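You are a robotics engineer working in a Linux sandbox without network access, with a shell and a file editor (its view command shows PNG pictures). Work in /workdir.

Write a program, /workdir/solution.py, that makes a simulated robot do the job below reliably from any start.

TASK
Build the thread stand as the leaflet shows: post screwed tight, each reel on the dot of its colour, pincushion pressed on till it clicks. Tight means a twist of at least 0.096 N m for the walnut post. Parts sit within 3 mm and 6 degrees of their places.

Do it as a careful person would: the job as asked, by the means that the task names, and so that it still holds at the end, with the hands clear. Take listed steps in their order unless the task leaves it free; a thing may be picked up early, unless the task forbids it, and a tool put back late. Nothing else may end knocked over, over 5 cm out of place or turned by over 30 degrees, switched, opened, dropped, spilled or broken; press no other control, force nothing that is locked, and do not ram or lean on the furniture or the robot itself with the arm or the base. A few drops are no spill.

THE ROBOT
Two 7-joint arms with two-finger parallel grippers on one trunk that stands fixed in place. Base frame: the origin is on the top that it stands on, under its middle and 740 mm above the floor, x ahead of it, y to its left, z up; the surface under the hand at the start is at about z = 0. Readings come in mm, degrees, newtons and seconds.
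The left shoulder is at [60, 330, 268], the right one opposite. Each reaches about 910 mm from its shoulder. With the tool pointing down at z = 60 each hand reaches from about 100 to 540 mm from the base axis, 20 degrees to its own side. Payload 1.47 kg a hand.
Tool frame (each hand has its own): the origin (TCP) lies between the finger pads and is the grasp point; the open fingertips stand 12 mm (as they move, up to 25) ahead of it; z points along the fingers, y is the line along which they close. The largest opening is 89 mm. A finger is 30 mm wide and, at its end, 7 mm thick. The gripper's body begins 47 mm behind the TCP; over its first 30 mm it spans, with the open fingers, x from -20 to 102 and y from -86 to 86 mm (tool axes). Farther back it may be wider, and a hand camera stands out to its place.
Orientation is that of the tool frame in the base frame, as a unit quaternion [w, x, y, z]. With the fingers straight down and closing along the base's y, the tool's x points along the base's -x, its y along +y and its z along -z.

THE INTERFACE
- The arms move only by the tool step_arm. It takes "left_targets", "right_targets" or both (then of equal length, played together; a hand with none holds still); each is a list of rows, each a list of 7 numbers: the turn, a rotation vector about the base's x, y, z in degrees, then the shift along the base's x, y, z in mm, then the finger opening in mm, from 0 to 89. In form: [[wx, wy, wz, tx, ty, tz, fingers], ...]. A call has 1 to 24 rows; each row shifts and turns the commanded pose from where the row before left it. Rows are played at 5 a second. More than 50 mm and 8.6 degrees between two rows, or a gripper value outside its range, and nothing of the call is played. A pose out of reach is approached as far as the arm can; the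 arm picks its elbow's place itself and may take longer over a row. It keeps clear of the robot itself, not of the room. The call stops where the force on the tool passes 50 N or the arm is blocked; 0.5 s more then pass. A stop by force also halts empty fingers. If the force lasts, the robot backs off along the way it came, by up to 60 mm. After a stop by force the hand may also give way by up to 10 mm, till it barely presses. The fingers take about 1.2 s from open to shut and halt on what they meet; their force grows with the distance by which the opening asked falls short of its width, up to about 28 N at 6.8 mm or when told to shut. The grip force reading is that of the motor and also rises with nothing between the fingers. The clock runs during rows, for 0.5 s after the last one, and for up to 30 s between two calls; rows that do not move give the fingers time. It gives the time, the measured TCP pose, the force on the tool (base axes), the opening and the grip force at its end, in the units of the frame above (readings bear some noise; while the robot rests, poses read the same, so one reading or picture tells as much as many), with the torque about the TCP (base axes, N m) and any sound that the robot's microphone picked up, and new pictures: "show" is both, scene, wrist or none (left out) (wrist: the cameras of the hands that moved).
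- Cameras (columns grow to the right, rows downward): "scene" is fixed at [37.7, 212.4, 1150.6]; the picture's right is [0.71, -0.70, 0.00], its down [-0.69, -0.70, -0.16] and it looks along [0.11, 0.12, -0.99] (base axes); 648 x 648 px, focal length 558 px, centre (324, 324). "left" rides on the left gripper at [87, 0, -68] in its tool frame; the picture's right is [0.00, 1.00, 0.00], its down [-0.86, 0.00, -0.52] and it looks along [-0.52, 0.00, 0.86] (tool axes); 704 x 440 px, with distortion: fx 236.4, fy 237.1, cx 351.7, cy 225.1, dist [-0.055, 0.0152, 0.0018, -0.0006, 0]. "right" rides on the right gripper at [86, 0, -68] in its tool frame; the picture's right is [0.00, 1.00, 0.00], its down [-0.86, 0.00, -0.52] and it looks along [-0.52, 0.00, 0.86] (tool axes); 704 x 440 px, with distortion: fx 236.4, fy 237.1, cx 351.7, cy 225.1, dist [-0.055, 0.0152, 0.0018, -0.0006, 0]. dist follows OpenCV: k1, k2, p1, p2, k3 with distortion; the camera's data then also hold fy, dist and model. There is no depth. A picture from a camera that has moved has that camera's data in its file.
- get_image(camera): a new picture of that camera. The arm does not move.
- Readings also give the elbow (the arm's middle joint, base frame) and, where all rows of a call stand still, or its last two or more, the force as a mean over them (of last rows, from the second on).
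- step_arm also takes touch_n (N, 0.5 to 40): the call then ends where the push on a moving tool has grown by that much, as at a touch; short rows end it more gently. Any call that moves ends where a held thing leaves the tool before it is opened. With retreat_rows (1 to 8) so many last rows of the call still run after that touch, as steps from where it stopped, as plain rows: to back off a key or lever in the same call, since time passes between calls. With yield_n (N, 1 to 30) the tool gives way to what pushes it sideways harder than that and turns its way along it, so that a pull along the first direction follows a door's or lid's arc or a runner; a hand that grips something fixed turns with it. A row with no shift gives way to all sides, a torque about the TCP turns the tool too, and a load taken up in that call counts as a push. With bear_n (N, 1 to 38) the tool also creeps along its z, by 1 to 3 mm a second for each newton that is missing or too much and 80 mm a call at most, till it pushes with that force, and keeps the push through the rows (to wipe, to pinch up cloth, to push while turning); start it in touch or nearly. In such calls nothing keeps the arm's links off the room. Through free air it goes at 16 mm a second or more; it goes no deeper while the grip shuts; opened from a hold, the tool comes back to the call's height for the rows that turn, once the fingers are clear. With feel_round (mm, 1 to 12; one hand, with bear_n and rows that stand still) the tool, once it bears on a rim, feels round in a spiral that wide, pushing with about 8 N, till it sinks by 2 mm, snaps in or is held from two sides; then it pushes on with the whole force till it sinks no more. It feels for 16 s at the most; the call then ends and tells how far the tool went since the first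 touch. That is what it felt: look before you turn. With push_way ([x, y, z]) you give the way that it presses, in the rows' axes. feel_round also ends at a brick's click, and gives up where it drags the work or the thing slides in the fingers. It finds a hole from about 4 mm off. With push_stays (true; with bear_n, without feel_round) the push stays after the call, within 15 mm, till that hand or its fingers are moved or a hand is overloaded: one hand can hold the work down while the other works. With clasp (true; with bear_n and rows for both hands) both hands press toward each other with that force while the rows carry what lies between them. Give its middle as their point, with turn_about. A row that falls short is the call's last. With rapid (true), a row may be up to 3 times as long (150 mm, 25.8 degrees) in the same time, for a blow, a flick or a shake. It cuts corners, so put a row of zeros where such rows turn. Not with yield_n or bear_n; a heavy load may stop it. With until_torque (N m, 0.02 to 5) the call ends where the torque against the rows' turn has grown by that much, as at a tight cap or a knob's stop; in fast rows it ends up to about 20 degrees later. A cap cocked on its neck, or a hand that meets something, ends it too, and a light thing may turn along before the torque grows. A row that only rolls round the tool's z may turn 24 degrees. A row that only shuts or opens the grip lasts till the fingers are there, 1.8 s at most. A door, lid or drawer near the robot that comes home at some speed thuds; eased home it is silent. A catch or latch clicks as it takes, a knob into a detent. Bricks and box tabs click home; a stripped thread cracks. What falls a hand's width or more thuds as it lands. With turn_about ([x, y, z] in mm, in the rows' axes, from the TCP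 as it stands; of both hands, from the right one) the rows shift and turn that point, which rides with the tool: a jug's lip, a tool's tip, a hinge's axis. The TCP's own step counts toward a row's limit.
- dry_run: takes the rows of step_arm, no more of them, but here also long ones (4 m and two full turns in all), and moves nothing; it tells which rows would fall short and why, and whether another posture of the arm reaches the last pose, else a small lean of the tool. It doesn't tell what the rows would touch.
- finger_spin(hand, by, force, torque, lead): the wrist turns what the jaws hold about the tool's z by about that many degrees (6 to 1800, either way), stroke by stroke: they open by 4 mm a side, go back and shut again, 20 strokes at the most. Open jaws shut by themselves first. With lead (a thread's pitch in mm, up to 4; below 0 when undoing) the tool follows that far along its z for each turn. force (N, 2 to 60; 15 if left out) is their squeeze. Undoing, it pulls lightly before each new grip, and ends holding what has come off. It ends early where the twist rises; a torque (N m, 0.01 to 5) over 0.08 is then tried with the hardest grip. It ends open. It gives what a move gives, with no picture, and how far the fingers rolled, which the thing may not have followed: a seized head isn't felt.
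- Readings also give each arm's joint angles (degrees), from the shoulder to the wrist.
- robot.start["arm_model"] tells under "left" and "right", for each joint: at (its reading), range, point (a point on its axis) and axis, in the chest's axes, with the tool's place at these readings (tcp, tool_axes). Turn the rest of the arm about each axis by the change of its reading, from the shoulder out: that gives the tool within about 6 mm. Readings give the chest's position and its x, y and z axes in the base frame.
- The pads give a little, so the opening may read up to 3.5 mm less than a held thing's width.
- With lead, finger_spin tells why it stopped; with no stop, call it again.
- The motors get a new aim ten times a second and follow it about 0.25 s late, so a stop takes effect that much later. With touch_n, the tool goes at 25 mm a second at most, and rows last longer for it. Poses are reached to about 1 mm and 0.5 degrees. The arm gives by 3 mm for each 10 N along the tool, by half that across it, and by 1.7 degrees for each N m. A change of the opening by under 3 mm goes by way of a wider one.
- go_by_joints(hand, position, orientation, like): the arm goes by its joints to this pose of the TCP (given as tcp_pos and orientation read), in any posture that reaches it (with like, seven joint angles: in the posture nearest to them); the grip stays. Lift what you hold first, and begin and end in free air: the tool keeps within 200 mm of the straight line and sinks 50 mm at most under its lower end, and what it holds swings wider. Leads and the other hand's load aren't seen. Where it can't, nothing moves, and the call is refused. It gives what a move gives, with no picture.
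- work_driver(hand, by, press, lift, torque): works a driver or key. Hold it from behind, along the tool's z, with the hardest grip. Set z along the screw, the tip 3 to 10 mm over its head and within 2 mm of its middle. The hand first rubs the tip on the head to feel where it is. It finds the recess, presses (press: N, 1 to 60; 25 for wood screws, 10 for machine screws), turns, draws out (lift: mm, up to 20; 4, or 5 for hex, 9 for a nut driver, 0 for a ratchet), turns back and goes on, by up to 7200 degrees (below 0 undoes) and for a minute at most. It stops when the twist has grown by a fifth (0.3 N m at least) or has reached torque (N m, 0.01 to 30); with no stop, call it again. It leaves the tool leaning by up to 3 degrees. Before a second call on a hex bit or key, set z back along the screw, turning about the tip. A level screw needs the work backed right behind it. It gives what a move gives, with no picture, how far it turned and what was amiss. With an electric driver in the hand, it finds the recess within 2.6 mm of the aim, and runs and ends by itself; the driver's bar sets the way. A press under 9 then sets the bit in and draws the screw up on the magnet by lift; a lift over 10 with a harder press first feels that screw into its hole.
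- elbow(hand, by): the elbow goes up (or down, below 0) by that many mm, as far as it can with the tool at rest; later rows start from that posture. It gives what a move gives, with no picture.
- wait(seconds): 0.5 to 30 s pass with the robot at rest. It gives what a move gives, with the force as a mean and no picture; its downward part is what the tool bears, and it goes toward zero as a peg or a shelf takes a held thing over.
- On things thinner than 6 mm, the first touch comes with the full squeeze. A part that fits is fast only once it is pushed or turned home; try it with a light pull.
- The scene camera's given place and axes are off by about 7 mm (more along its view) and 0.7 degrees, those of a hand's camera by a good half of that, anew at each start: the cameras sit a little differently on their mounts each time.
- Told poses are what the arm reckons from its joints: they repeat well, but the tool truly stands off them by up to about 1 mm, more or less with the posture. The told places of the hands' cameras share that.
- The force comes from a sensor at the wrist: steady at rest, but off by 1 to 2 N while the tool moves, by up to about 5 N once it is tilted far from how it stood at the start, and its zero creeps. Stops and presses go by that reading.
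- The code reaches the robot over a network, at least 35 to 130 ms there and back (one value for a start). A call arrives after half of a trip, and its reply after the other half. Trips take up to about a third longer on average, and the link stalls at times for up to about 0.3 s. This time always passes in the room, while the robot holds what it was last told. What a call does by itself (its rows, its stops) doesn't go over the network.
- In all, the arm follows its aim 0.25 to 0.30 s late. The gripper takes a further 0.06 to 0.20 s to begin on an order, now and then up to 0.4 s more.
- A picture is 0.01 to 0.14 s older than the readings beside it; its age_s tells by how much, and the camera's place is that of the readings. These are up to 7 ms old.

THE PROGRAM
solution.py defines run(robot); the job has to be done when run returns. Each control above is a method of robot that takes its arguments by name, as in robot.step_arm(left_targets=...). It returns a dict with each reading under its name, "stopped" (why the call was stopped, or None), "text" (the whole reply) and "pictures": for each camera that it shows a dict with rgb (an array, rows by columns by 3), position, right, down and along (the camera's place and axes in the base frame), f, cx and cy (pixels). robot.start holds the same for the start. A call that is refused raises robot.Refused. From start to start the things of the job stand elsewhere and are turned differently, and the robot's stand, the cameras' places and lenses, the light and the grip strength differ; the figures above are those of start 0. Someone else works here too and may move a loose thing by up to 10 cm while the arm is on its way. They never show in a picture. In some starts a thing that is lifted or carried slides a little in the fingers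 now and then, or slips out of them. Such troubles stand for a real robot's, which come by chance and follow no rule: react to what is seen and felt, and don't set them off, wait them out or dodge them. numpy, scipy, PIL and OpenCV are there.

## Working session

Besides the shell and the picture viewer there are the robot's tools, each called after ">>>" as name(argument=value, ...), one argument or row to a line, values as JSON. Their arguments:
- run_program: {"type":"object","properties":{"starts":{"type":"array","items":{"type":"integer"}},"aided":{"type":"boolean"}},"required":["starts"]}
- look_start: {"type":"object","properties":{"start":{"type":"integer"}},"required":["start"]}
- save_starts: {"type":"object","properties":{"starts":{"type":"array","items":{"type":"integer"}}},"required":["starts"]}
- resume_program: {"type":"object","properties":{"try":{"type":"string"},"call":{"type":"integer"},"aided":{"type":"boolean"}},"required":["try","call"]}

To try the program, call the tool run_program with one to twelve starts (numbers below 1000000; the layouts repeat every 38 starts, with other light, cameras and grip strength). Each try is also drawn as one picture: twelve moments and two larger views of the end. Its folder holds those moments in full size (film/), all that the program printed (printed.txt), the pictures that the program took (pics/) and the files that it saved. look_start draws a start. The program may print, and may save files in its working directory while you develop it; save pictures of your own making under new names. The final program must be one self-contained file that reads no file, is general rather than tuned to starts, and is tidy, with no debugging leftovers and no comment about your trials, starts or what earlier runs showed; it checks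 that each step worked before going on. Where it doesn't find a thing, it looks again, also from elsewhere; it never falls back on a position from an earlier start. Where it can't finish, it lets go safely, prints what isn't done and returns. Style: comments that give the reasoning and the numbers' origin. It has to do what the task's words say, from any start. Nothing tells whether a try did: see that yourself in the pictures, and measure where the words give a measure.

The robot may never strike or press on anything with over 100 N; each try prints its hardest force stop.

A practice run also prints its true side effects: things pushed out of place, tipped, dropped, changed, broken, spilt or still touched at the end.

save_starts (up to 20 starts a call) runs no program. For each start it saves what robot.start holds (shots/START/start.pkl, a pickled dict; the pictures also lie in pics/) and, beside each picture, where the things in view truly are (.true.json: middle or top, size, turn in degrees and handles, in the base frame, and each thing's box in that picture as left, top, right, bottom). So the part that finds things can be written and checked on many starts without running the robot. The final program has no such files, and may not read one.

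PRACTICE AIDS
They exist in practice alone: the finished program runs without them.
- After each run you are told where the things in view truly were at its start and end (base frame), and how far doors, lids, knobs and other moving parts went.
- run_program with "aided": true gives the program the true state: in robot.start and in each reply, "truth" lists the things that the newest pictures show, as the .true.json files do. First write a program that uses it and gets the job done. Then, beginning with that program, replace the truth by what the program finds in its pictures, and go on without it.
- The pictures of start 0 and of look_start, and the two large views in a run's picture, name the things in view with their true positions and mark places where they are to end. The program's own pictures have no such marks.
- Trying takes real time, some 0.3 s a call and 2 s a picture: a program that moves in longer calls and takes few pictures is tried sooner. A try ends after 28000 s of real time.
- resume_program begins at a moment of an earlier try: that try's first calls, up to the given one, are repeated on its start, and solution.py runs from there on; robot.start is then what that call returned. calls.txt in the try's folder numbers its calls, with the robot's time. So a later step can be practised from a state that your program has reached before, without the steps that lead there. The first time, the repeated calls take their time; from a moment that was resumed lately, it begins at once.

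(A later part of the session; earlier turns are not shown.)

View /tmp/a.png

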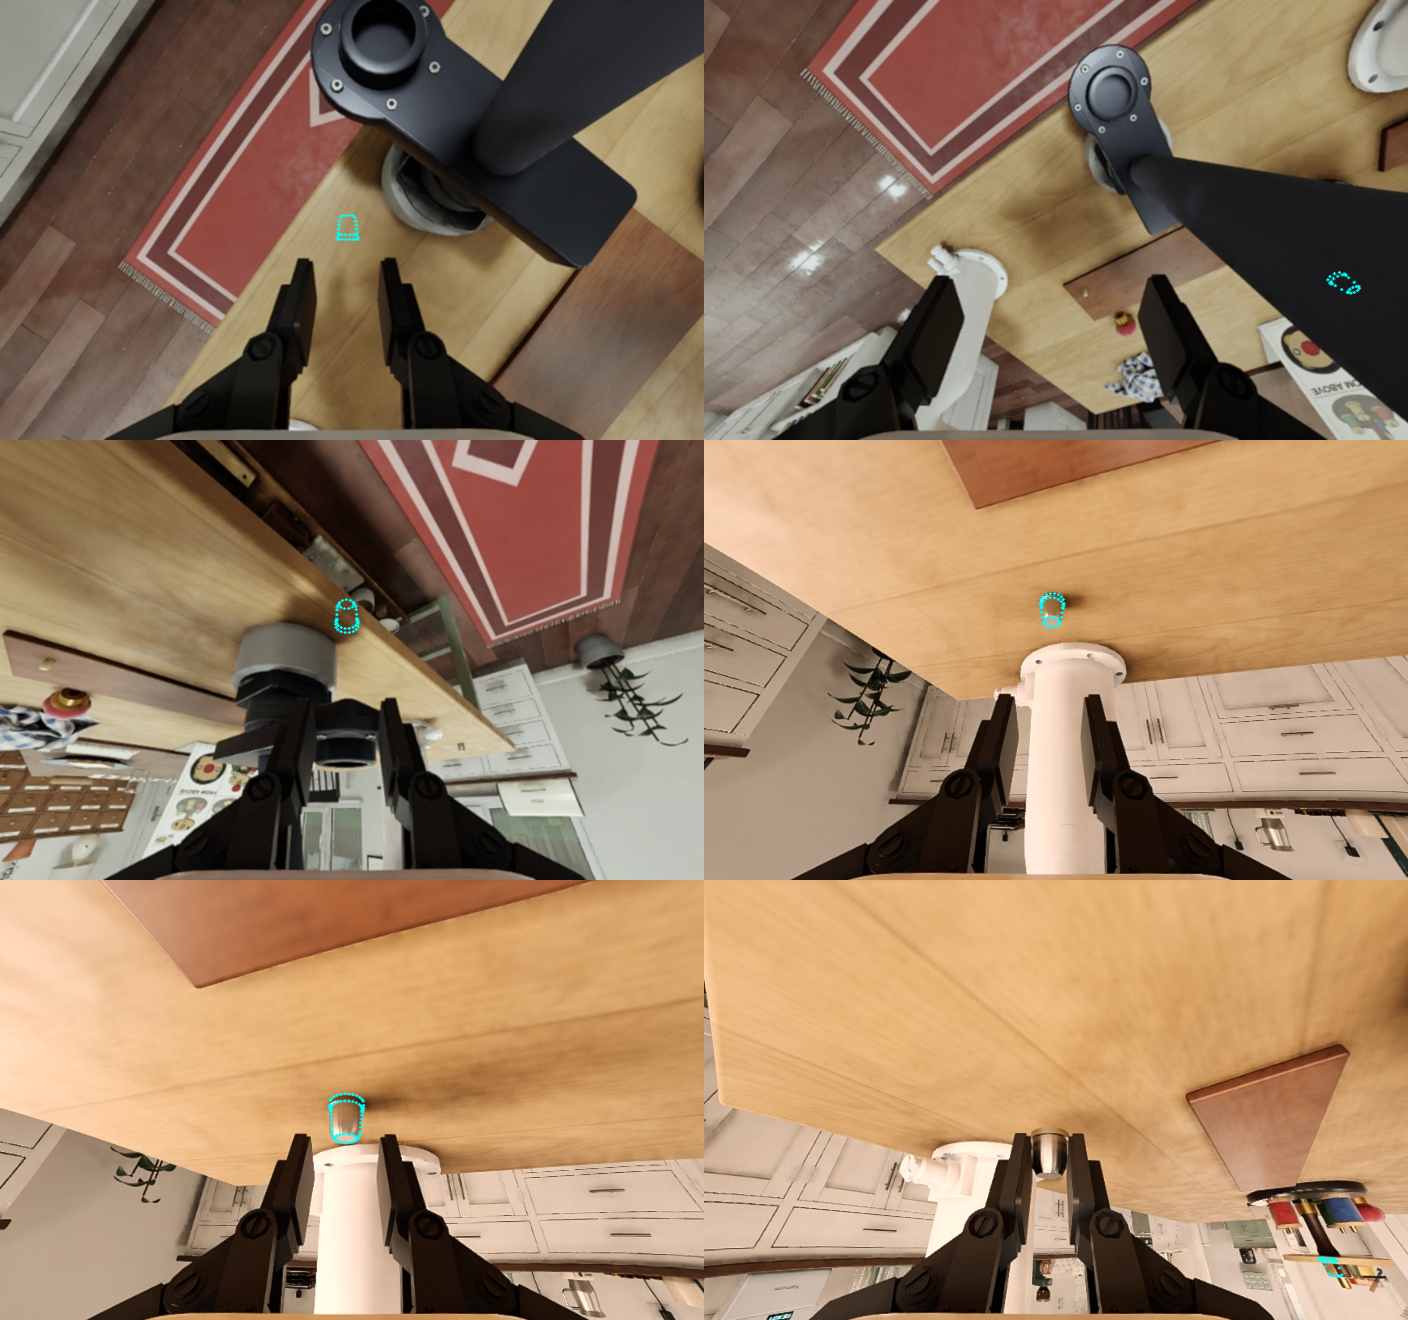

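```bash
cd /workdir; ls; wc -l src/*.py; cat src/a_base.py src/d_arm.py
```

```text
build.sh
dev
pics
runs
shots
solution.py
src
start0
  119 src/a_base.py
  162 src/b_shapes.py
  196 src/c_view.py
  158 src/d_arm.py
  380 src/e_bench.py
  205 src/f_sight.py
  275 src/g_lookout.py
  393 src/h_job.py
 1888 total
import contextlib
import functools
import itertools
from collections import namedtuple

import cv2
import numpy as np
from scipy import ndimage
from scipy.spatial import cKDTree
from scipy.spatial.distance import cdist
from scipy.spatial.transform import Rotation

UP = np.array([0.0, 0.0, 1.0])


class Setback(Exception):
    """A step did not work out; the caller looks again and makes a new attempt."""


class Impasse(Exception):
    """More attempts would not help."""


# ---------------------------------------------------------------- geometry

def unit(v):
    return v / np.maximum(np.linalg.norm(v, axis=-1, keepdims=True), 1e-9)


def wrap(angle, period=360.0):
    return (angle + period / 2) % period - period / 2


def heading(angle):
    """The level unit vector at this angle from the base's x."""
    return np.array([np.cos(np.radians(angle)), np.sin(np.radians(angle)), 0.0])


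def bearing(v):
    return float(np.degrees(np.arctan2(v[1], v[0])))


def spread(a, b):
    """The level distance between two points."""
    return float(np.hypot(a[0] - b[0], a[1] - b[1]))


def angle_between(a, b):
    return float(np.degrees(np.arccos(np.clip(unit(a) @ unit(b), -1, 1))))


def turn(rotvec):
    return Rotation.from_rotvec(rotvec, degrees=True).as_matrix()


def rotvec(matrix):
    return Rotation.from_matrix(matrix).as_rotvec(degrees=True)


def swing(start, end):
    """The least turn that takes one direction into another."""
    return turn(unit(np.cross(start, end)) * angle_between(start, end))


@functools.lru_cache(maxsize=4096)
def tool_axes(azimuth, tilt=0.0):
    """A tool that points down with its camera towards `azimuth`, then leans about the line
    on which the fingers close: a positive tilt lifts the camera's side."""
    x = heading(azimuth)
    return np.column_stack([x, np.cross(-UP, x), -UP]) @ turn([0, tilt, 0])


class Pose(namedtuple("Pose", "p R")):
    """Place and axes of a tool or of a part."""

    def shifted(self, by):
        return Pose(self.p + by, self.R)

    def raised(self, by):
        return Pose(self.p + by * UP, self.R)

    def turned(self, matrix, about):
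        return Pose(about + matrix @ (self.p - about), matrix @ self.R)

    def outward(self, local):
        return np.asarray(local) @ self.R.T + self.p

    def inward(self, points):
        return (np.asarray(points) - self.p) @ self.R

    def carrying(self, other):
        return Pose(self.outward(other.p), self.R @ other.R)

    def inverse(self):
        return Pose(-self.R.T @ self.p, self.R.T)

    @property
    def axis(self):
        return self.R[:, 2]

    @property
    def azimuth(self):
        return bearing(self.R[:, 1]) + 90

    @property
    def tilt(self):
        return float(np.degrees(np.arctan2(self.R[2, 0], -self.R[2, 2])))


def tool_pose(p, azimuth, tilt=0.0):
    return Pose(np.array(p, float), tool_axes(azimuth, tilt))


def between(a, b, step=45.0):
    """Poses on the straight way from a (left out) to b, within the limits of a row."""
    change = rotvec(b.R @ a.R.T)
    n = int(np.ceil(max(1, np.linalg.norm(b.p - a.p) / step, np.linalg.norm(change) / 8)))
    return [Pose(a.p + (b.p - a.p) * k / n, turn(change * k / n) @ a.R) for k in range(1, n + 1)]


# ---------------------------------------------------------------- the arms

# From arm_model: shoulder to elbow, elbow to wrist, and the wrist's offsets to the TCP.
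UPPER_ARM, FOREARM, WRIST_ASIDE, WRIST_BEHIND = 297.7, 351.2, 76.0, 246.8
# The elbow's range keeps the wrist 134 to 649 mm from the shoulder; some is held in reserve.
WRIST_NEAREST, WRIST_FARTHEST = 142.0, 644.0
ROLL_LIMIT = 158.0      # the last joint ends at 175 degrees, and the elbow's drift takes some
WIDE_OPEN = 88.0


class Arm:
    """One arm: its readings, the pose that it was told, and its ways of moving."""

    def __init__(self, robot, side):
        self.robot, self.side = robot, side
        model = robot.start["arm_model"][side]
        self.shoulder = np.add(robot.start["chest position"], model["point"][0])
        self.outward = np.sign(self.shoulder[1])    # the sense in which it swings to its own side
        self.sense = np.sign(model["axis"][0][2])   # whether its first joint counts up or down
        # The arms' columns and the scene camera's mast, as thick as the robot's own guard takes them.
        self.pillars = [Lathe([(64, 0), (64, 330)], self.shoulder[:2] * [1, flip]) for flip in (1, -1)]
        self.pillars.append(Lathe([(52, 0), (52, 130)]))
        self.clicked = False                        # whether a click was heard as it moved
        self.read(robot.start)
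        self.told = self.pose
        self.opening = min(WIDE_OPEN, self.width)
        self.lens = Pose(np.zeros(3), np.eye(3))    # the camera's true pose in its given one
        self.load = None                            # the part in the fingers
        self.grasp = None                           # and its pose in the tool's frame

    def read(self, reply):
        w, x, y, z = reply[self.side + "_orientation"]
        self.pose = Pose(np.array(reply[self.side + "_tcp_pos"], float),
                         Rotation.from_quat([x, y, z, w]).as_matrix())
        self.width = reply[self.side + "_gripper_width"]
        self.force = np.array(reply.get(self.side + "_mean force", reply[self.side + "_ft_force"]))  #DEV
        self.joints = np.array(reply[self.side + "_joint angles"])
        self.reply = reply  #DEV
        self.stopped = reply["stopped"] or ""
        self.clicked |= any("snap" in line or "click" in line for line in reply["text"].splitlines() if "heard" in line)

    def ask(self, control, **arguments):
        try:
            self.read(getattr(self.robot, control)(**arguments))
        except self.robot.Refused as refusal:
            raise Setback(f"the robot refused {control}: {refusal}") from refusal

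    def radius(self, p):
        return spread(p, self.shoulder)

    def bearing(self, p):
        return bearing(p - self.shoulder)

    def around(self, radius, angle, z):
        """The point at this distance and bearing from the arm's own axis."""
        return self.shoulder * [1, 1, 0] + radius * heading(angle) + z * UP

    def posture(self, pose):
        """Wrist, elbow and last joint's angle with the elbow up, as the arm holds it by itself."""
        flange = pose.p - WRIST_BEHIND * pose.axis
        aside = unit(np.cross(pose.axis, heading(self.bearing(flange) + 90)))
        wrist = flange - WRIST_ASIDE * aside
        span = np.linalg.norm(wrist - self.shoulder)
        line = (wrist - self.shoulder) / span
        along = (UPPER_ARM ** 2 - FOREARM ** 2 + span ** 2) / (2 * span)
        across = np.sqrt(max(UPPER_ARM ** 2 - along ** 2, 0))
        outer = np.cross(line, heading(self.bearing(flange) + 90))
        return wrist, self.shoulder + along * line + across * outer, bearing(aside @ pose.R)

    def strain(self, pose):
        """0 for an easy pose, up to 1 at the end of the arm's ranges, infinite beyond."""
        wrist, _, roll = self.posture(pose)
        span = np.linalg.norm(wrist - self.shoulder)
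        strain = max(0.0, (WRIST_NEAREST + 40 - span) / 40, (span - WRIST_FARTHEST + 30) / 30,
                     (abs(roll) - ROLL_LIMIT + 50) / 50)
        return strain if strain <= 1 else np.inf

    def arc(self, a, b):
        """Poses from a (left out) to b that swing round the arm's own axis, so that neither
        the first nor the last joint has to pass its end."""
        def polar(pose):
            angle = self.bearing(pose.p)
            return np.array([self.radius(pose.p), angle, pose.p[2],
                             wrap(pose.azimuth - angle), pose.tilt])

        def pose_at(share):
            radius, angle, z, roll, tilt = first + share * change
            askew = turn(rotvec(leans[1] @ leans[0].T) * share) @ leans[0]
            return Pose(self.around(radius, angle, z), tool_axes(angle + roll, tilt) @ askew)

        first, change = polar(a), polar(b) - polar(a)
        leans = [tool_axes(pose.azimuth, pose.tilt).T @ pose.R for pose in (a, b)]
        sweep = np.radians(change[1]) * max(self.radius(a.p), self.radius(b.p))
        turning = np.hypot(change[1] + change[3], change[4]) + np.linalg.norm(rotvec(leans[1] @ leans[0].T))
        n = int(np.ceil(max(1, np.linalg.norm([change[0], sweep, change[2]]) / 46, turning / 7.8)))
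        return [pose_at(k / n) for k in range(1, n + 1)]

    def rows(self, poses):
        return [[*map(float, rotvec(b.R @ a.R.T)), *map(float, b.p - a.p), float(self.opening)]
                for a, b in zip([self.told] + poses, poses)]

    def manages(self, poses):
        """Whether the robot itself sees no obstacle in its joints or its body on this way."""
        kept = np.unique(np.linspace(0, len(poses) - 1, 24).round().astype(int))
        rows = self.rows([poses[k] for k in kept])
        try:
            return "short" not in self.robot.dry_run(**{self.side + "_targets": rows})["text"]
        except self.robot.Refused:
            return False

    def play(self, poses, **options):
        """Runs through the poses; tells whether the last one was reached without a stop."""
        for k in range(0, len(poses), 24):
            part = poses[k:k + 24]
            self.ask("step_arm", **{self.side + "_targets": self.rows(part)}, **options)
            miss = self.pose.p - part[-1].p
            if self.stopped or np.linalg.norm(miss) > 4 or np.linalg.norm(rotvec(self.pose.R @ part[-1].R.T)) > 3:
                self.told = self.pose
                return False
            # The joints stick by some tenths of a millimetre, now this way and now that, so the
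            # readings are only blended into what the arm is taken to have been told.
            self.told = Pose(part[-1].p + 0.3 * miss,
                             turn(0.3 * rotvec(self.pose.R @ part[-1].R.T)) @ part[-1].R)
        return True

    def line(self, goal, step=45.0, **options):
        return self.play(between(self.told, goal, step), **options)

    def set_fingers(self, opening):
        self.opening = opening
        told = self.told
        self.play([told])
        if not self.stopped:
            self.told = told

    def call(self, control, **arguments):
        """A control that moves the arm by itself and leaves it told to stay where it is."""
        self.ask(control, hand=self.side, **arguments)
        self.told = self.pose

    def drifted(self, by):
        """The elbow drifts sideways as the tool rolls, and the wrist may flip over after a steep
        tilt; the arm's ranges are then no longer as reckoned."""
        aside = wrap(self.joints[0] * self.sense - self.bearing(self.posture(self.pose)[0]))
        return abs(aside) > by or abs(self.joints[4]) > 45 + by or self.joints[5] < 0

    def straighten(self, pose):
        """Goes to the pose in the plain posture, with the arm in one upright plane, if the robot finds a way."""
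        angle = self.bearing(pose.p)
        plain = [self.sense * angle, -15, 0, 125, 0, 80, -self.sense * wrap(pose.azimuth - angle)]
        x, y, z, w = Rotation.from_matrix(pose.R).as_quat()
        try:
            self.call("go_by_joints", position=pose.p.tolist(), orientation=[w, x, y, z], like=[*map(float, plain)])
        except Setback as setback:
            note("straighten", setback)  #DEV
            return False
        return True
```

```bash
cd /workdir; cat src/e_bench.py
```

```text
# ---------------------------------------------------------------- the bench and the ways over it

# width: between the pads. hold: the stretch of the axis that the pads may take. pinch: the height
# aimed at, which the fingertips pass by `depth`. ledge: what the fingers must stay above.
# lying: the axis' lean when it has fallen over. steady: a lean from which it surely falls upright,
# half of the angle at which its middle would pass the edge of its base.
# wobble: how many degrees it may lean towards a pad, as they only touch it on a narrow rim.
# slack: how far it can slip down and still be caught; the post is, by its spigot.
Kind = namedtuple("Kind", "shape width hold pinch depth ledge lying steady wobble slack", defaults=(0.1, 0))
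KINDS = {"foot": Kind(FOOT, 7, (23, 33), 29, 5, BOSS_TOP, None, 0),
         "post": Kind(POST, 23, (60, 75), 73.5, 12, 0, 90, 7, wobble=2.5, slack=40),
         "reel": Kind(REEL, 32, (4, 42), 32, 12, 0, 90, 18),
         "tier": Kind(TIER, 24, (8, 25), 18, 8, TIER_TOP, None, 18),
         "thimble": Kind(THIMBLE, 17, (4, 19), 13, 8, 0, 98, 21),
         "pincushion": Kind(CUSHION, 44, (22, 36), 29, 11, 0, 70, 11)}
BOARD_TOP = 8.0
THREAD_START = 27.0     # the post's underside when it rests on the stud, four turns short of the boss
HIGH = 330.0            # the leaflet, the tallest thing on the table, stands 265 mm high
FINGER_ROOM = 16.0      # how much wider than a part the fingers stand when they come and go
CORNERED_ROOMS = (9, 17, 24, 31)    # the same, where a part has rolled against something and is taken anyhow
# The camera meets the table at a tilt of -30 degrees, the wrist at 63. With the hand turned
# sideways the wrist stays higher, and the gripper's body sets the limit.
TILTS = (0, -10, 10, -18, 18, -28, 28, 40, 50, 60)
MID_TILT, FLATTEST = 20, 74
# An idle arm is swung out to its own side, with the hump of its shoulder away from the middle,
# and stretched so far that its upper arm does not lean back over the table. Till the clutter is
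# charted, it stays near straight ahead, where the hump keeps behind and between the columns.
PARK_ANGLES, FIRST_PARK_ANGLE, PARK_RADIUS = {"left": 125, "right": 90}, 15, 500
# Let go this far above its seat, a reel still has 19 mm of its peg to guide it down, and the hand
# stays above the post.
EARLY = 30.0


class Part:
    """A part, and its place in the stand: at `place` in the frame of `base`, on a pin that stands `pin` higher."""

    def __init__(self, kind, base=None, place=None, pin=None, colour=None):
        self.kind, self.base, self.place, self.pin, self.colour = kind, base, place, pin, colour
        self.name = f"{colour} {kind}" if colour else kind
        self.form = KINDS[kind]
        self.shape = self.form.shape
        self.pose = None        # None while it is not known where it is
        self.last_seen = None   # where to begin looking for it then
        self.surveys = 0        # how often the whole table has been searched for it
        self.room = FINGER_ROOM
        self.handled = False    # once it has been lifted, it may have fallen anywhere
        self.tint = np.zeros(4)     # how strongly a reel has shown each of the threads' colours
        self.fast = False       # whether it was heard to click, or has withstood a pull
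        self.fitted = base is None

    @property
    def middle(self):
        return self.shape.middle(self.pose)

    @property
    def lean(self):
        return angle_between(self.pose.axis, UP)

    @property
    def opening(self):
        return self.form.width + self.room

    @property
    def cornered(self):
        return self.room != FINGER_ROOM

    @property
    def seat(self):
        base = self.base.pose if self.base.fitted else self.base.seat
        return Pose(base.outward(self.place), base.R)

    @property
    def seated(self):
        """The task allows 3 mm and 6 degrees. Nothing can sink below its seat but the post, along its
        thread. The pincushion's lobes blur its place and hide its lean, but its click vouches for both."""
        off = self.middle - self.shape.middle(self.seat)
        if self.kind == "pincushion":
            return self.fast and np.linalg.norm(off) < 7
        spin = wrap(bearing(self.pose.R[:, 0]) - bearing(self.seat.R[:, 0]), 180) if self.kind == "tier" else 0
        return np.hypot(*off[:2]) < 3 and -9 < off[2] < 4 and max(self.lean, abs(spin)) < 5

    def lose(self, near):
        self.pose, self.last_seen, self.fitted = None, near, False

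    def girth(self, grasp, width):
        """How thick it is between the pads when it is held so."""
        core = self.shape.skin[np.hypot(*self.shape.skin[:, :2].T) < self.form.width / 2 + 2]
        x, y, z = grasp.outward(core).T
        return 2 * np.abs(y[(np.abs(x) < 16) & (z < fingertip(width) + 1) & (z > fingertip(width) - 40)]).max(initial=0)

    def grasps(self):
        """Tool poses that hold the part, each with a cost. The fingers close square to its axis,
        unless it is cornered."""
        form, pose = self.form, self.pose
        if self.lean < 25:
            frames = [(swing(UP, pose.axis) @ tool_axes(azimuth, tilt), abs(tilt) / 25)
                      for azimuth in range(0, 360, 15) for tilt in TILTS]
            pinches = [form.pinch, form.pinch + 4]
        else:
            azimuths = range(0, 360, 15) if self.lean > 165 or self.cornered else bearing(pose.axis) + np.array([0, 180])
            frames = [(tool_axes(azimuth, tilt), 0) for azimuth in azimuths for tilt in TILTS]
            pinches = np.mean(form.hold) + np.array([0, 3, -3, 6])
        tip = fingertip(form.width)
        floor = max(self.shape.bottom(pose), 0) + form.ledge + 2.5
        stretch = pose.outward(np.arange(*form.hold)[:, None] * UP)
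        for (axes, cost), (rank, pinch) in itertools.product(frames, enumerate(pinches)):
            tool = Pose(pose.outward(pinch * UP) + (form.depth - tip) * axes[:, 2], axes)
            tool = tool.raised(max(0, floor - tool.p[2] - tip * axes[2, 2] + 15 * abs(axes[2, 0])))
            x, _, z = tool.inward(stretch).T
            covered = np.sum((np.abs(x) < 14) & (z < tip - 1) & (z > tip - 32))
            if self.cornered and self.girth(tool.inverse().carrying(pose), form.width) > self.opening - 6:
                continue
            if covered >= 4 and hand_bottom(tool, form.width) > floor - form.ledge - 1:
                yield cost + 0.3 * rank + 4 / covered, tool

    def held_by(self, tool):
        """Its pose in the tool's frame. A reel's ends are alike, so the handier one counts as its top."""
        grasp = tool.inverse().carrying(self.pose)
        if self.kind == "reel" and grasp.axis @ tool_axes(0, MID_TILT)[2] < 0:
            return grasp.turned(turn(180 * grasp.R[:, 0]), self.shape.middle(grasp))
        return grasp

    def mountings(self, grasp):
        """Tool poses that have the part, held so, in its seat or above it on its pin, each with a cost."""
        seat, tilt = self.seat, np.degrees(np.arctan2(grasp.axis[0], -grasp.axis[2]))
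        if abs(grasp.axis[1]) > 0.2:
            return []
        if self.kind == "tier":
            # At a steeper tilt the tier would hide the stand from the camera.
            return [(0, seat.turned(turn(spin * UP), seat.p).carrying(grasp.inverse())) for spin in (0, 180) if tilt < 15]
        frames = [tool_axes(azimuth, round(tilt)) for azimuth in range(0, 360, 10) if -32 < tilt < 65]
        frames = [swing(axes @ grasp.axis, UP) @ axes for axes in frames]
        seated = [(0, Pose(seat.p - axes @ grasp.p, axes)) for axes in frames]
        return seated + [(1.2, tool.raised(EARLY)) for _, tool in seated if self.kind == "reel"]

    def settings(self, grasp, spot):
        """Tool poses that stand the part, held so, on the table, each with a cost. A part that is
        upside down is laid on its side, since the hand can't turn it farther at one go; so is one
        that is held askew."""
        upright = MID_TILT + wrap(np.degrees(np.arctan2(grasp.axis[0], -grasp.axis[2])) - MID_TILT)
        tilts = {round(np.clip(upright, min(TILTS), most)) for most in (max(TILTS), FLATTEST)}
        choices = []
        for tilt in tilts if abs(grasp.axis[1]) < 0.2 else [0]:
            lean = angle_between(tool_axes(0, tilt) @ grasp.axis, UP)
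            if lean <= self.form.steady:
                cost = 2 * lean / self.form.steady
            elif self.lean > 140 and abs(lean - self.form.lying) < 25:
                cost = abs(lean - self.form.lying) / 10
            else:
                cost = 12
            ends = [self.shape.resting(spot, 0, tool_axes(azimuth, tilt) @ grasp.R) for azimuth in range(0, 360, 20)]
            tools = [end.carrying(grasp.inverse()) for end in ends]
            # Where the fingers would meet the table first, the part has to fall the rest of the way.
            fall = max(0, 1.5 - min(hand_bottom(tools[0], opening) for opening in (self.form.width, self.opening)))
            choices += [(cost + fall / 2, tool.raised(fall)) for tool in tools]
        return choices


def box_gap(boxes, points):
    """The least distance between any of the boxes and any of the points."""
    lowest, highest = boxes[:, 0].min(axis=0), boxes[:, 1].max(axis=0)
    points = points[((points > lowest - 40) & (points < highest + 40)).all(axis=1), None]
    outside = np.maximum(boxes[:, 0] - points, points - boxes[:, 1]).clip(0)
    return float(np.sqrt((outside ** 2).sum(axis=2).min(initial=40 ** 2)))


def arm_gap(arm, tool, boxes, points):
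    """How near the hand, the wrist and the forearm (about 45 mm in radius) come to the points."""
    wrist, elbow, _ = arm.posture(tool)
    gap = box_gap(boxes, tool.inward(points))
    if wrist[2] > points[:, 2].max(initial=0) + 90:
        return gap
    return min(gap, cdist(wrist + np.linspace(0, 0.6, 4)[:, None] * (elbow - wrist), points).min(initial=99) - 45)


def hover(tool):
    """Where the hand stops on its way to a pose, to look: the fingers are then out of the line of sight."""
    return tool.shifted(40 * UP - 60 * tool.axis)


class Bench:
    """What is known to stand on the table, and how the arms can move among it."""

    def __init__(self, robot):
        self.robot = robot
        self.arms = [Arm(robot, side) for side in ("left", "right")]
        self.foot = foot = Part("foot")
        self.post = Part("post", foot, THREAD_START * UP, STUD_TOP - THREAD_START)
        shoulder = BOSS_TOP + SHOULDER
        self.tier = tier = Part("tier", foot, shoulder * UP, SPIGOT_TOP - SHOULDER)
        self.cushion = Part("pincushion", tier, TIER.height * UP, SPIGOT_TOP - SHOULDER - TIER.height)
        # In the leaflet's order.
        self.parts = [foot, self.post,
                      *[Part("reel", foot, PEGS[colour] + FOOT_TOP * UP, PEG_TOP - FOOT_TOP, colour) for colour in DOTS],
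                      tier, *[Part("thimble", tier, stub + TIER_TOP * UP, STUB_TOP - TIER_TOP) for stub in STUBS],
                      self.cushion]
        self.top = self.bare = self.boards = self.clutter = np.zeros((0, 3))
        self.pillars = np.vstack([pillar.skin(14) for pillar in self.arms[0].pillars])
        self.snags = []     # poses on the way to which the hand met something that was not seen
        self.swings = dict.fromkeys(self.arms, FIRST_PARK_ANGLE)    # how far out each arm may swing

    def standing(self, without=None):
        """The parts that are known to be on the table or on the stand."""
        skip = [without] + [arm.load for arm in self.arms]
        return [part for part in self.parts if part.pose and part not in skip]

    def things(self, without=None):
        return np.vstack([part.pose.outward(part.shape.skin) for part in self.standing(without)] + [self.boards])

    def hindrance(self, arm, tool, opening, things, wanted=12.0):
        """A cost for a pose: 0 when the arm is at ease and `wanted` mm clear of everything, infinite
        when it would touch something. Clutter is only roughly known, so it never rules a pose out."""
        cost = max(arm.strain(tool), arm.strain(hover(tool)))
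        if cost == np.inf or hand_bottom(tool, opening) < 1 or arm.posture(tool)[0][2] < 56:
            return np.inf
        boxes = hand_boxes(opening)
        near, own = arm_gap(arm, tool, boxes, things), box_gap(boxes, tool.inward(self.pillars))
        if min(near, own) < 1.5:
            return np.inf
        cost += 3 * sum(spread(snag.p, tool.p) < 25 and abs(snag.R[:, 1] @ tool.R[:, 1]) > 0.9 for snag in self.snags)
        return (cost + 3 * max(0, 1 - near / wanted) ** 2 + 3 * max(0, 1 - own / 30)
                + 6 * max(0, 1 - arm_gap(arm, tool, boxes, self.clutter) / 40))

    def ranked(self, arm, part, choices, things):
        """The (cost, tool pose) choices that are free of obstacles, best first."""
        costed = [(cost + self.hindrance(arm, tool, part.opening, things), tool) for cost, tool in choices]
        return sorted([choice for choice in costed if choice[0] < np.inf], key=lambda choice: choice[0])

    def mountings(self, arm, part, grasp):
        return self.ranked(arm, part, part.mountings(grasp), self.things(part))

    def spots(self, part):
        """Places on the bare table, well away from everything, from which an arm that can mount the
        part takes it with ease; the nearer ones first."""
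        grasp = tool_pose((part.form.pinch + 12) * UP, 0).inverse()
        spins = range(0, 180, 30) if part.kind == "tier" else [0]
        costs = [min([cost for spin in spins for cost, _ in self.mountings(arm, part, Pose(grasp.p, turn(spin * UP) @ grasp.R))],
                     default=np.inf) for arm in self.arms]
        builders = [arm for arm, cost in zip(self.arms, costs) if cost <= min(costs) + 1]
        grid = table_grid(20).reshape(-1, 3)
        radii = np.array([np.linalg.norm((grid - arm.shoulder)[:, :2], axis=1) for arm in builders])
        grid = grid[((radii > 270) & (radii < 570)).any(axis=0)]
        bare, reach = cKDTree(self.bare), part.shape.radius + 25
        for angle in range(0, 360, 45):
            grid = grid[bare.query(grid + reach * heading(angle))[0] < 4]
        others = np.vstack([self.things(part), self.pillars, self.clutter])
        room = cKDTree(others[:, :2]).query(grid[:, :2])[0] - part.shape.radius
        order = np.argsort(np.linalg.norm(grid - part.middle, axis=1) + 6 * (75 - room).clip(0))
        spots = []
        for spot in grid[order][room[order] > 25]:
            if all(spread(spot, other) > 75 for other in spots):
                spots.append(spot)
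        return spots[:20]

    def settings(self, arm, part, grasp, spots):
        """Poses that set the held part down on one of the first spots that this arm can serve."""
        def sequel(tool):
            """A part that is left lying must lie so that the hand can stand it up next."""
            end = tool.carrying(grasp)
            if angle_between(end.axis, UP) < 40:
                return 0
            pick = tool_pose([*part.shape.middle(end)[:2], 32], round(bearing(end.axis)), -18)
            return min(self.hindrance(arm, pick, part.opening, things), 9)

        things, found = self.things(part), []
        for spot in spots:
            choices = part.settings(grasp, spot)
            ranked = self.ranked(arm, part, [(cost + sequel(tool), tool) for cost, tool in choices], things)
            found += [(cost + spread(spot, part.middle) / 400, tool) for cost, tool in ranked[:2]]
            if sum(cost < min(choice[0] for choice in choices) + 2 for cost, _ in found) >= 6:
                break
        return sorted(found, key=lambda choice: choice[0])

    def transfers(self, arm, part, puts_for):
        """(cost, pick, put) for the ways in which this arm can take the part and put it somewhere,
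        best first. puts_for(grasp) gives the ranked puts; grasps that differ only by a turn about the
        part's axis share them."""
        known, found = {}, []
        for cost, pick in self.ranked(arm, part, part.grasps(), self.things(part)):
            if len(found) > 200 and cost > min(option[0] for option in found) + 2 or len(known) > 60:
                break
            grasp = part.held_by(pick)
            key = tuple(np.r_[grasp.p, 30 * (grasp.R.ravel() if part.kind == "tier" else grasp.axis)].round())
            if key not in known:
                known[key] = puts_for(grasp)
            found += [(cost + more, pick, put) for more, put in known[key]]
        return sorted(found, key=lambda option: option[0])

    def route(self, arm, start, goal):
        """Up, round and down again, no higher than hand and load need to pass over everything:
        so a part that slips out has not far to fall."""
        things = np.vstack([self.things(), self.clutter])
        boxes, slack, least = hand_boxes(round(arm.opening)), 0, max(start.p[2], goal.p[2])
        if arm.load:
            skin = arm.grasp.outward(arm.load.shape.skin)
            boxes = np.vstack([boxes, [[skin.min(axis=0), skin.max(axis=0)]]])
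            slack = arm.load.form.slack
            least = min(start.p[2] + slack, goal.p[2])
        wanted = max(5, min(25, *(arm_gap(arm, pose, boxes, things) - 2 for pose in (start, goal))))

        def height(pose):
            for z in np.arange(least, max(least, HIGH + 60) + 1, 25)[::-1]:
                sunk = pose.raised(z - slack - pose.p[2])
                if arm_gap(arm, sunk, boxes, things) < wanted or lowest_corner(sunk, boxes) < 15:
                    return min(z + 25, max(least, HIGH + 60))
            return least

        stages = [start] + arm.arc(start, goal)
        heights = ndimage.maximum_filter1d([height(pose) for pose in stages], 3)
        heights[[0, -1]] = np.maximum(heights[[0, -1]], [start.p[2], goal.p[2]])
        # One climb and one descent, each by 40 mm a stage at most.
        steps = np.arange(len(stages))
        heights = (heights - 40 * np.abs(steps - steps[:, None])).max(axis=1)
        heights = np.minimum(np.maximum.accumulate(heights), np.maximum.accumulate(heights[::-1])[::-1])
        corners = [start] + [pose.raised(z - pose.p[2]) for pose, z in zip(stages, heights)] + [goal]
        return [pose for a, b in zip(corners, corners[1:]) if not np.allclose(np.c_[a], np.c_[b])
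                for pose in between(a, b, 48)] or [goal]

    def reaches(self, arm, tool):
        """Whether the robot, which knows its own body best, can come down to this pose."""
        return arm.manages(self.route(arm, arm.told, hover(tool)) + between(hover(tool), tool))

    def travel(self, arm, goal):
        """Goes to the pose if the robot finds the way free, and tells whether it did."""
        way = self.route(arm, arm.told, goal)
        if not arm.manages(way):
            return False
        if not arm.play(way):
            raise Setback(f"the {arm.side} arm stopped on its way: {arm.stopped or 'it fell short'}")
        return True

    def rise(self, arm, angle=None, radius=None):
        """Takes the hand up to where it can swing freely, then round to this bearing, and the arm
        into its plain posture."""
        here = arm.bearing(arm.told.p)
        roll = np.clip(wrap(arm.told.azimuth - here), -140, 140)
        ready = tool_pose(arm.around(np.clip(arm.radius(arm.told.p), 330, 480), here, HIGH), here + roll)
        for lift in (HIGH - arm.told.p[2], 120, 60, 0):
            way = between(arm.told, arm.told.raised(max(lift, 0)))
            way += arm.arc(way[-1], ready)
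            if arm.manages(way):
                arm.play(way)
                break
        else:
            arm.line(arm.told.raised(max(HIGH - arm.told.p[2], 0)))
            if not (arm.straighten(ready) or arm.straighten(tool_pose(arm.around(400, here, HIGH + 100), here))):
                raise Setback(f"the {arm.side} arm finds no way up")
        if angle is not None:
            goal = tool_pose(arm.around(radius or arm.radius(ready.p), angle, HIGH), angle)
            if arm.drifted(8) and not arm.manages(arm.arc(arm.told, goal)):
                arm.straighten(arm.told)
            arm.play(arm.arc(arm.told, goal))
        if arm.drifted(8):
            arm.straighten(arm.told)

    def widen_swings(self):
        """The hump stands out by 130 mm to an arm's right, and is 50 mm in radius."""
        for arm in self.arms:
            for angle in range(FIRST_PARK_ANGLE, PARK_ANGLES[arm.side] + 1, 5):
                if cdist([arm.around(130, arm.outward * angle - 90, 240)], self.clutter).min(initial=99) < 65:
                    break
                self.swings[arm] = angle

    def parked(self, arm):
        return np.linalg.norm(arm.pose.p - arm.around(PARK_RADIUS, arm.outward * self.swings[arm], HIGH)) < 20

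    def park(self, arm):
        if not self.parked(arm):
            self.rise(arm, arm.outward * self.swings[arm], PARK_RADIUS)

    def use(self, arm, point):
        """Gets the other arm out of the way, and this one ready to work at the point."""
        for other in self.arms:
            if other is not arm:
                self.park(other)
        angle = arm.bearing(point)
        if arm.drifted(30) or abs(angle - arm.bearing(arm.told.p)) > 60:
            self.rise(arm, arm.outward * np.clip(arm.outward * angle, -110, self.swings[arm]))
```

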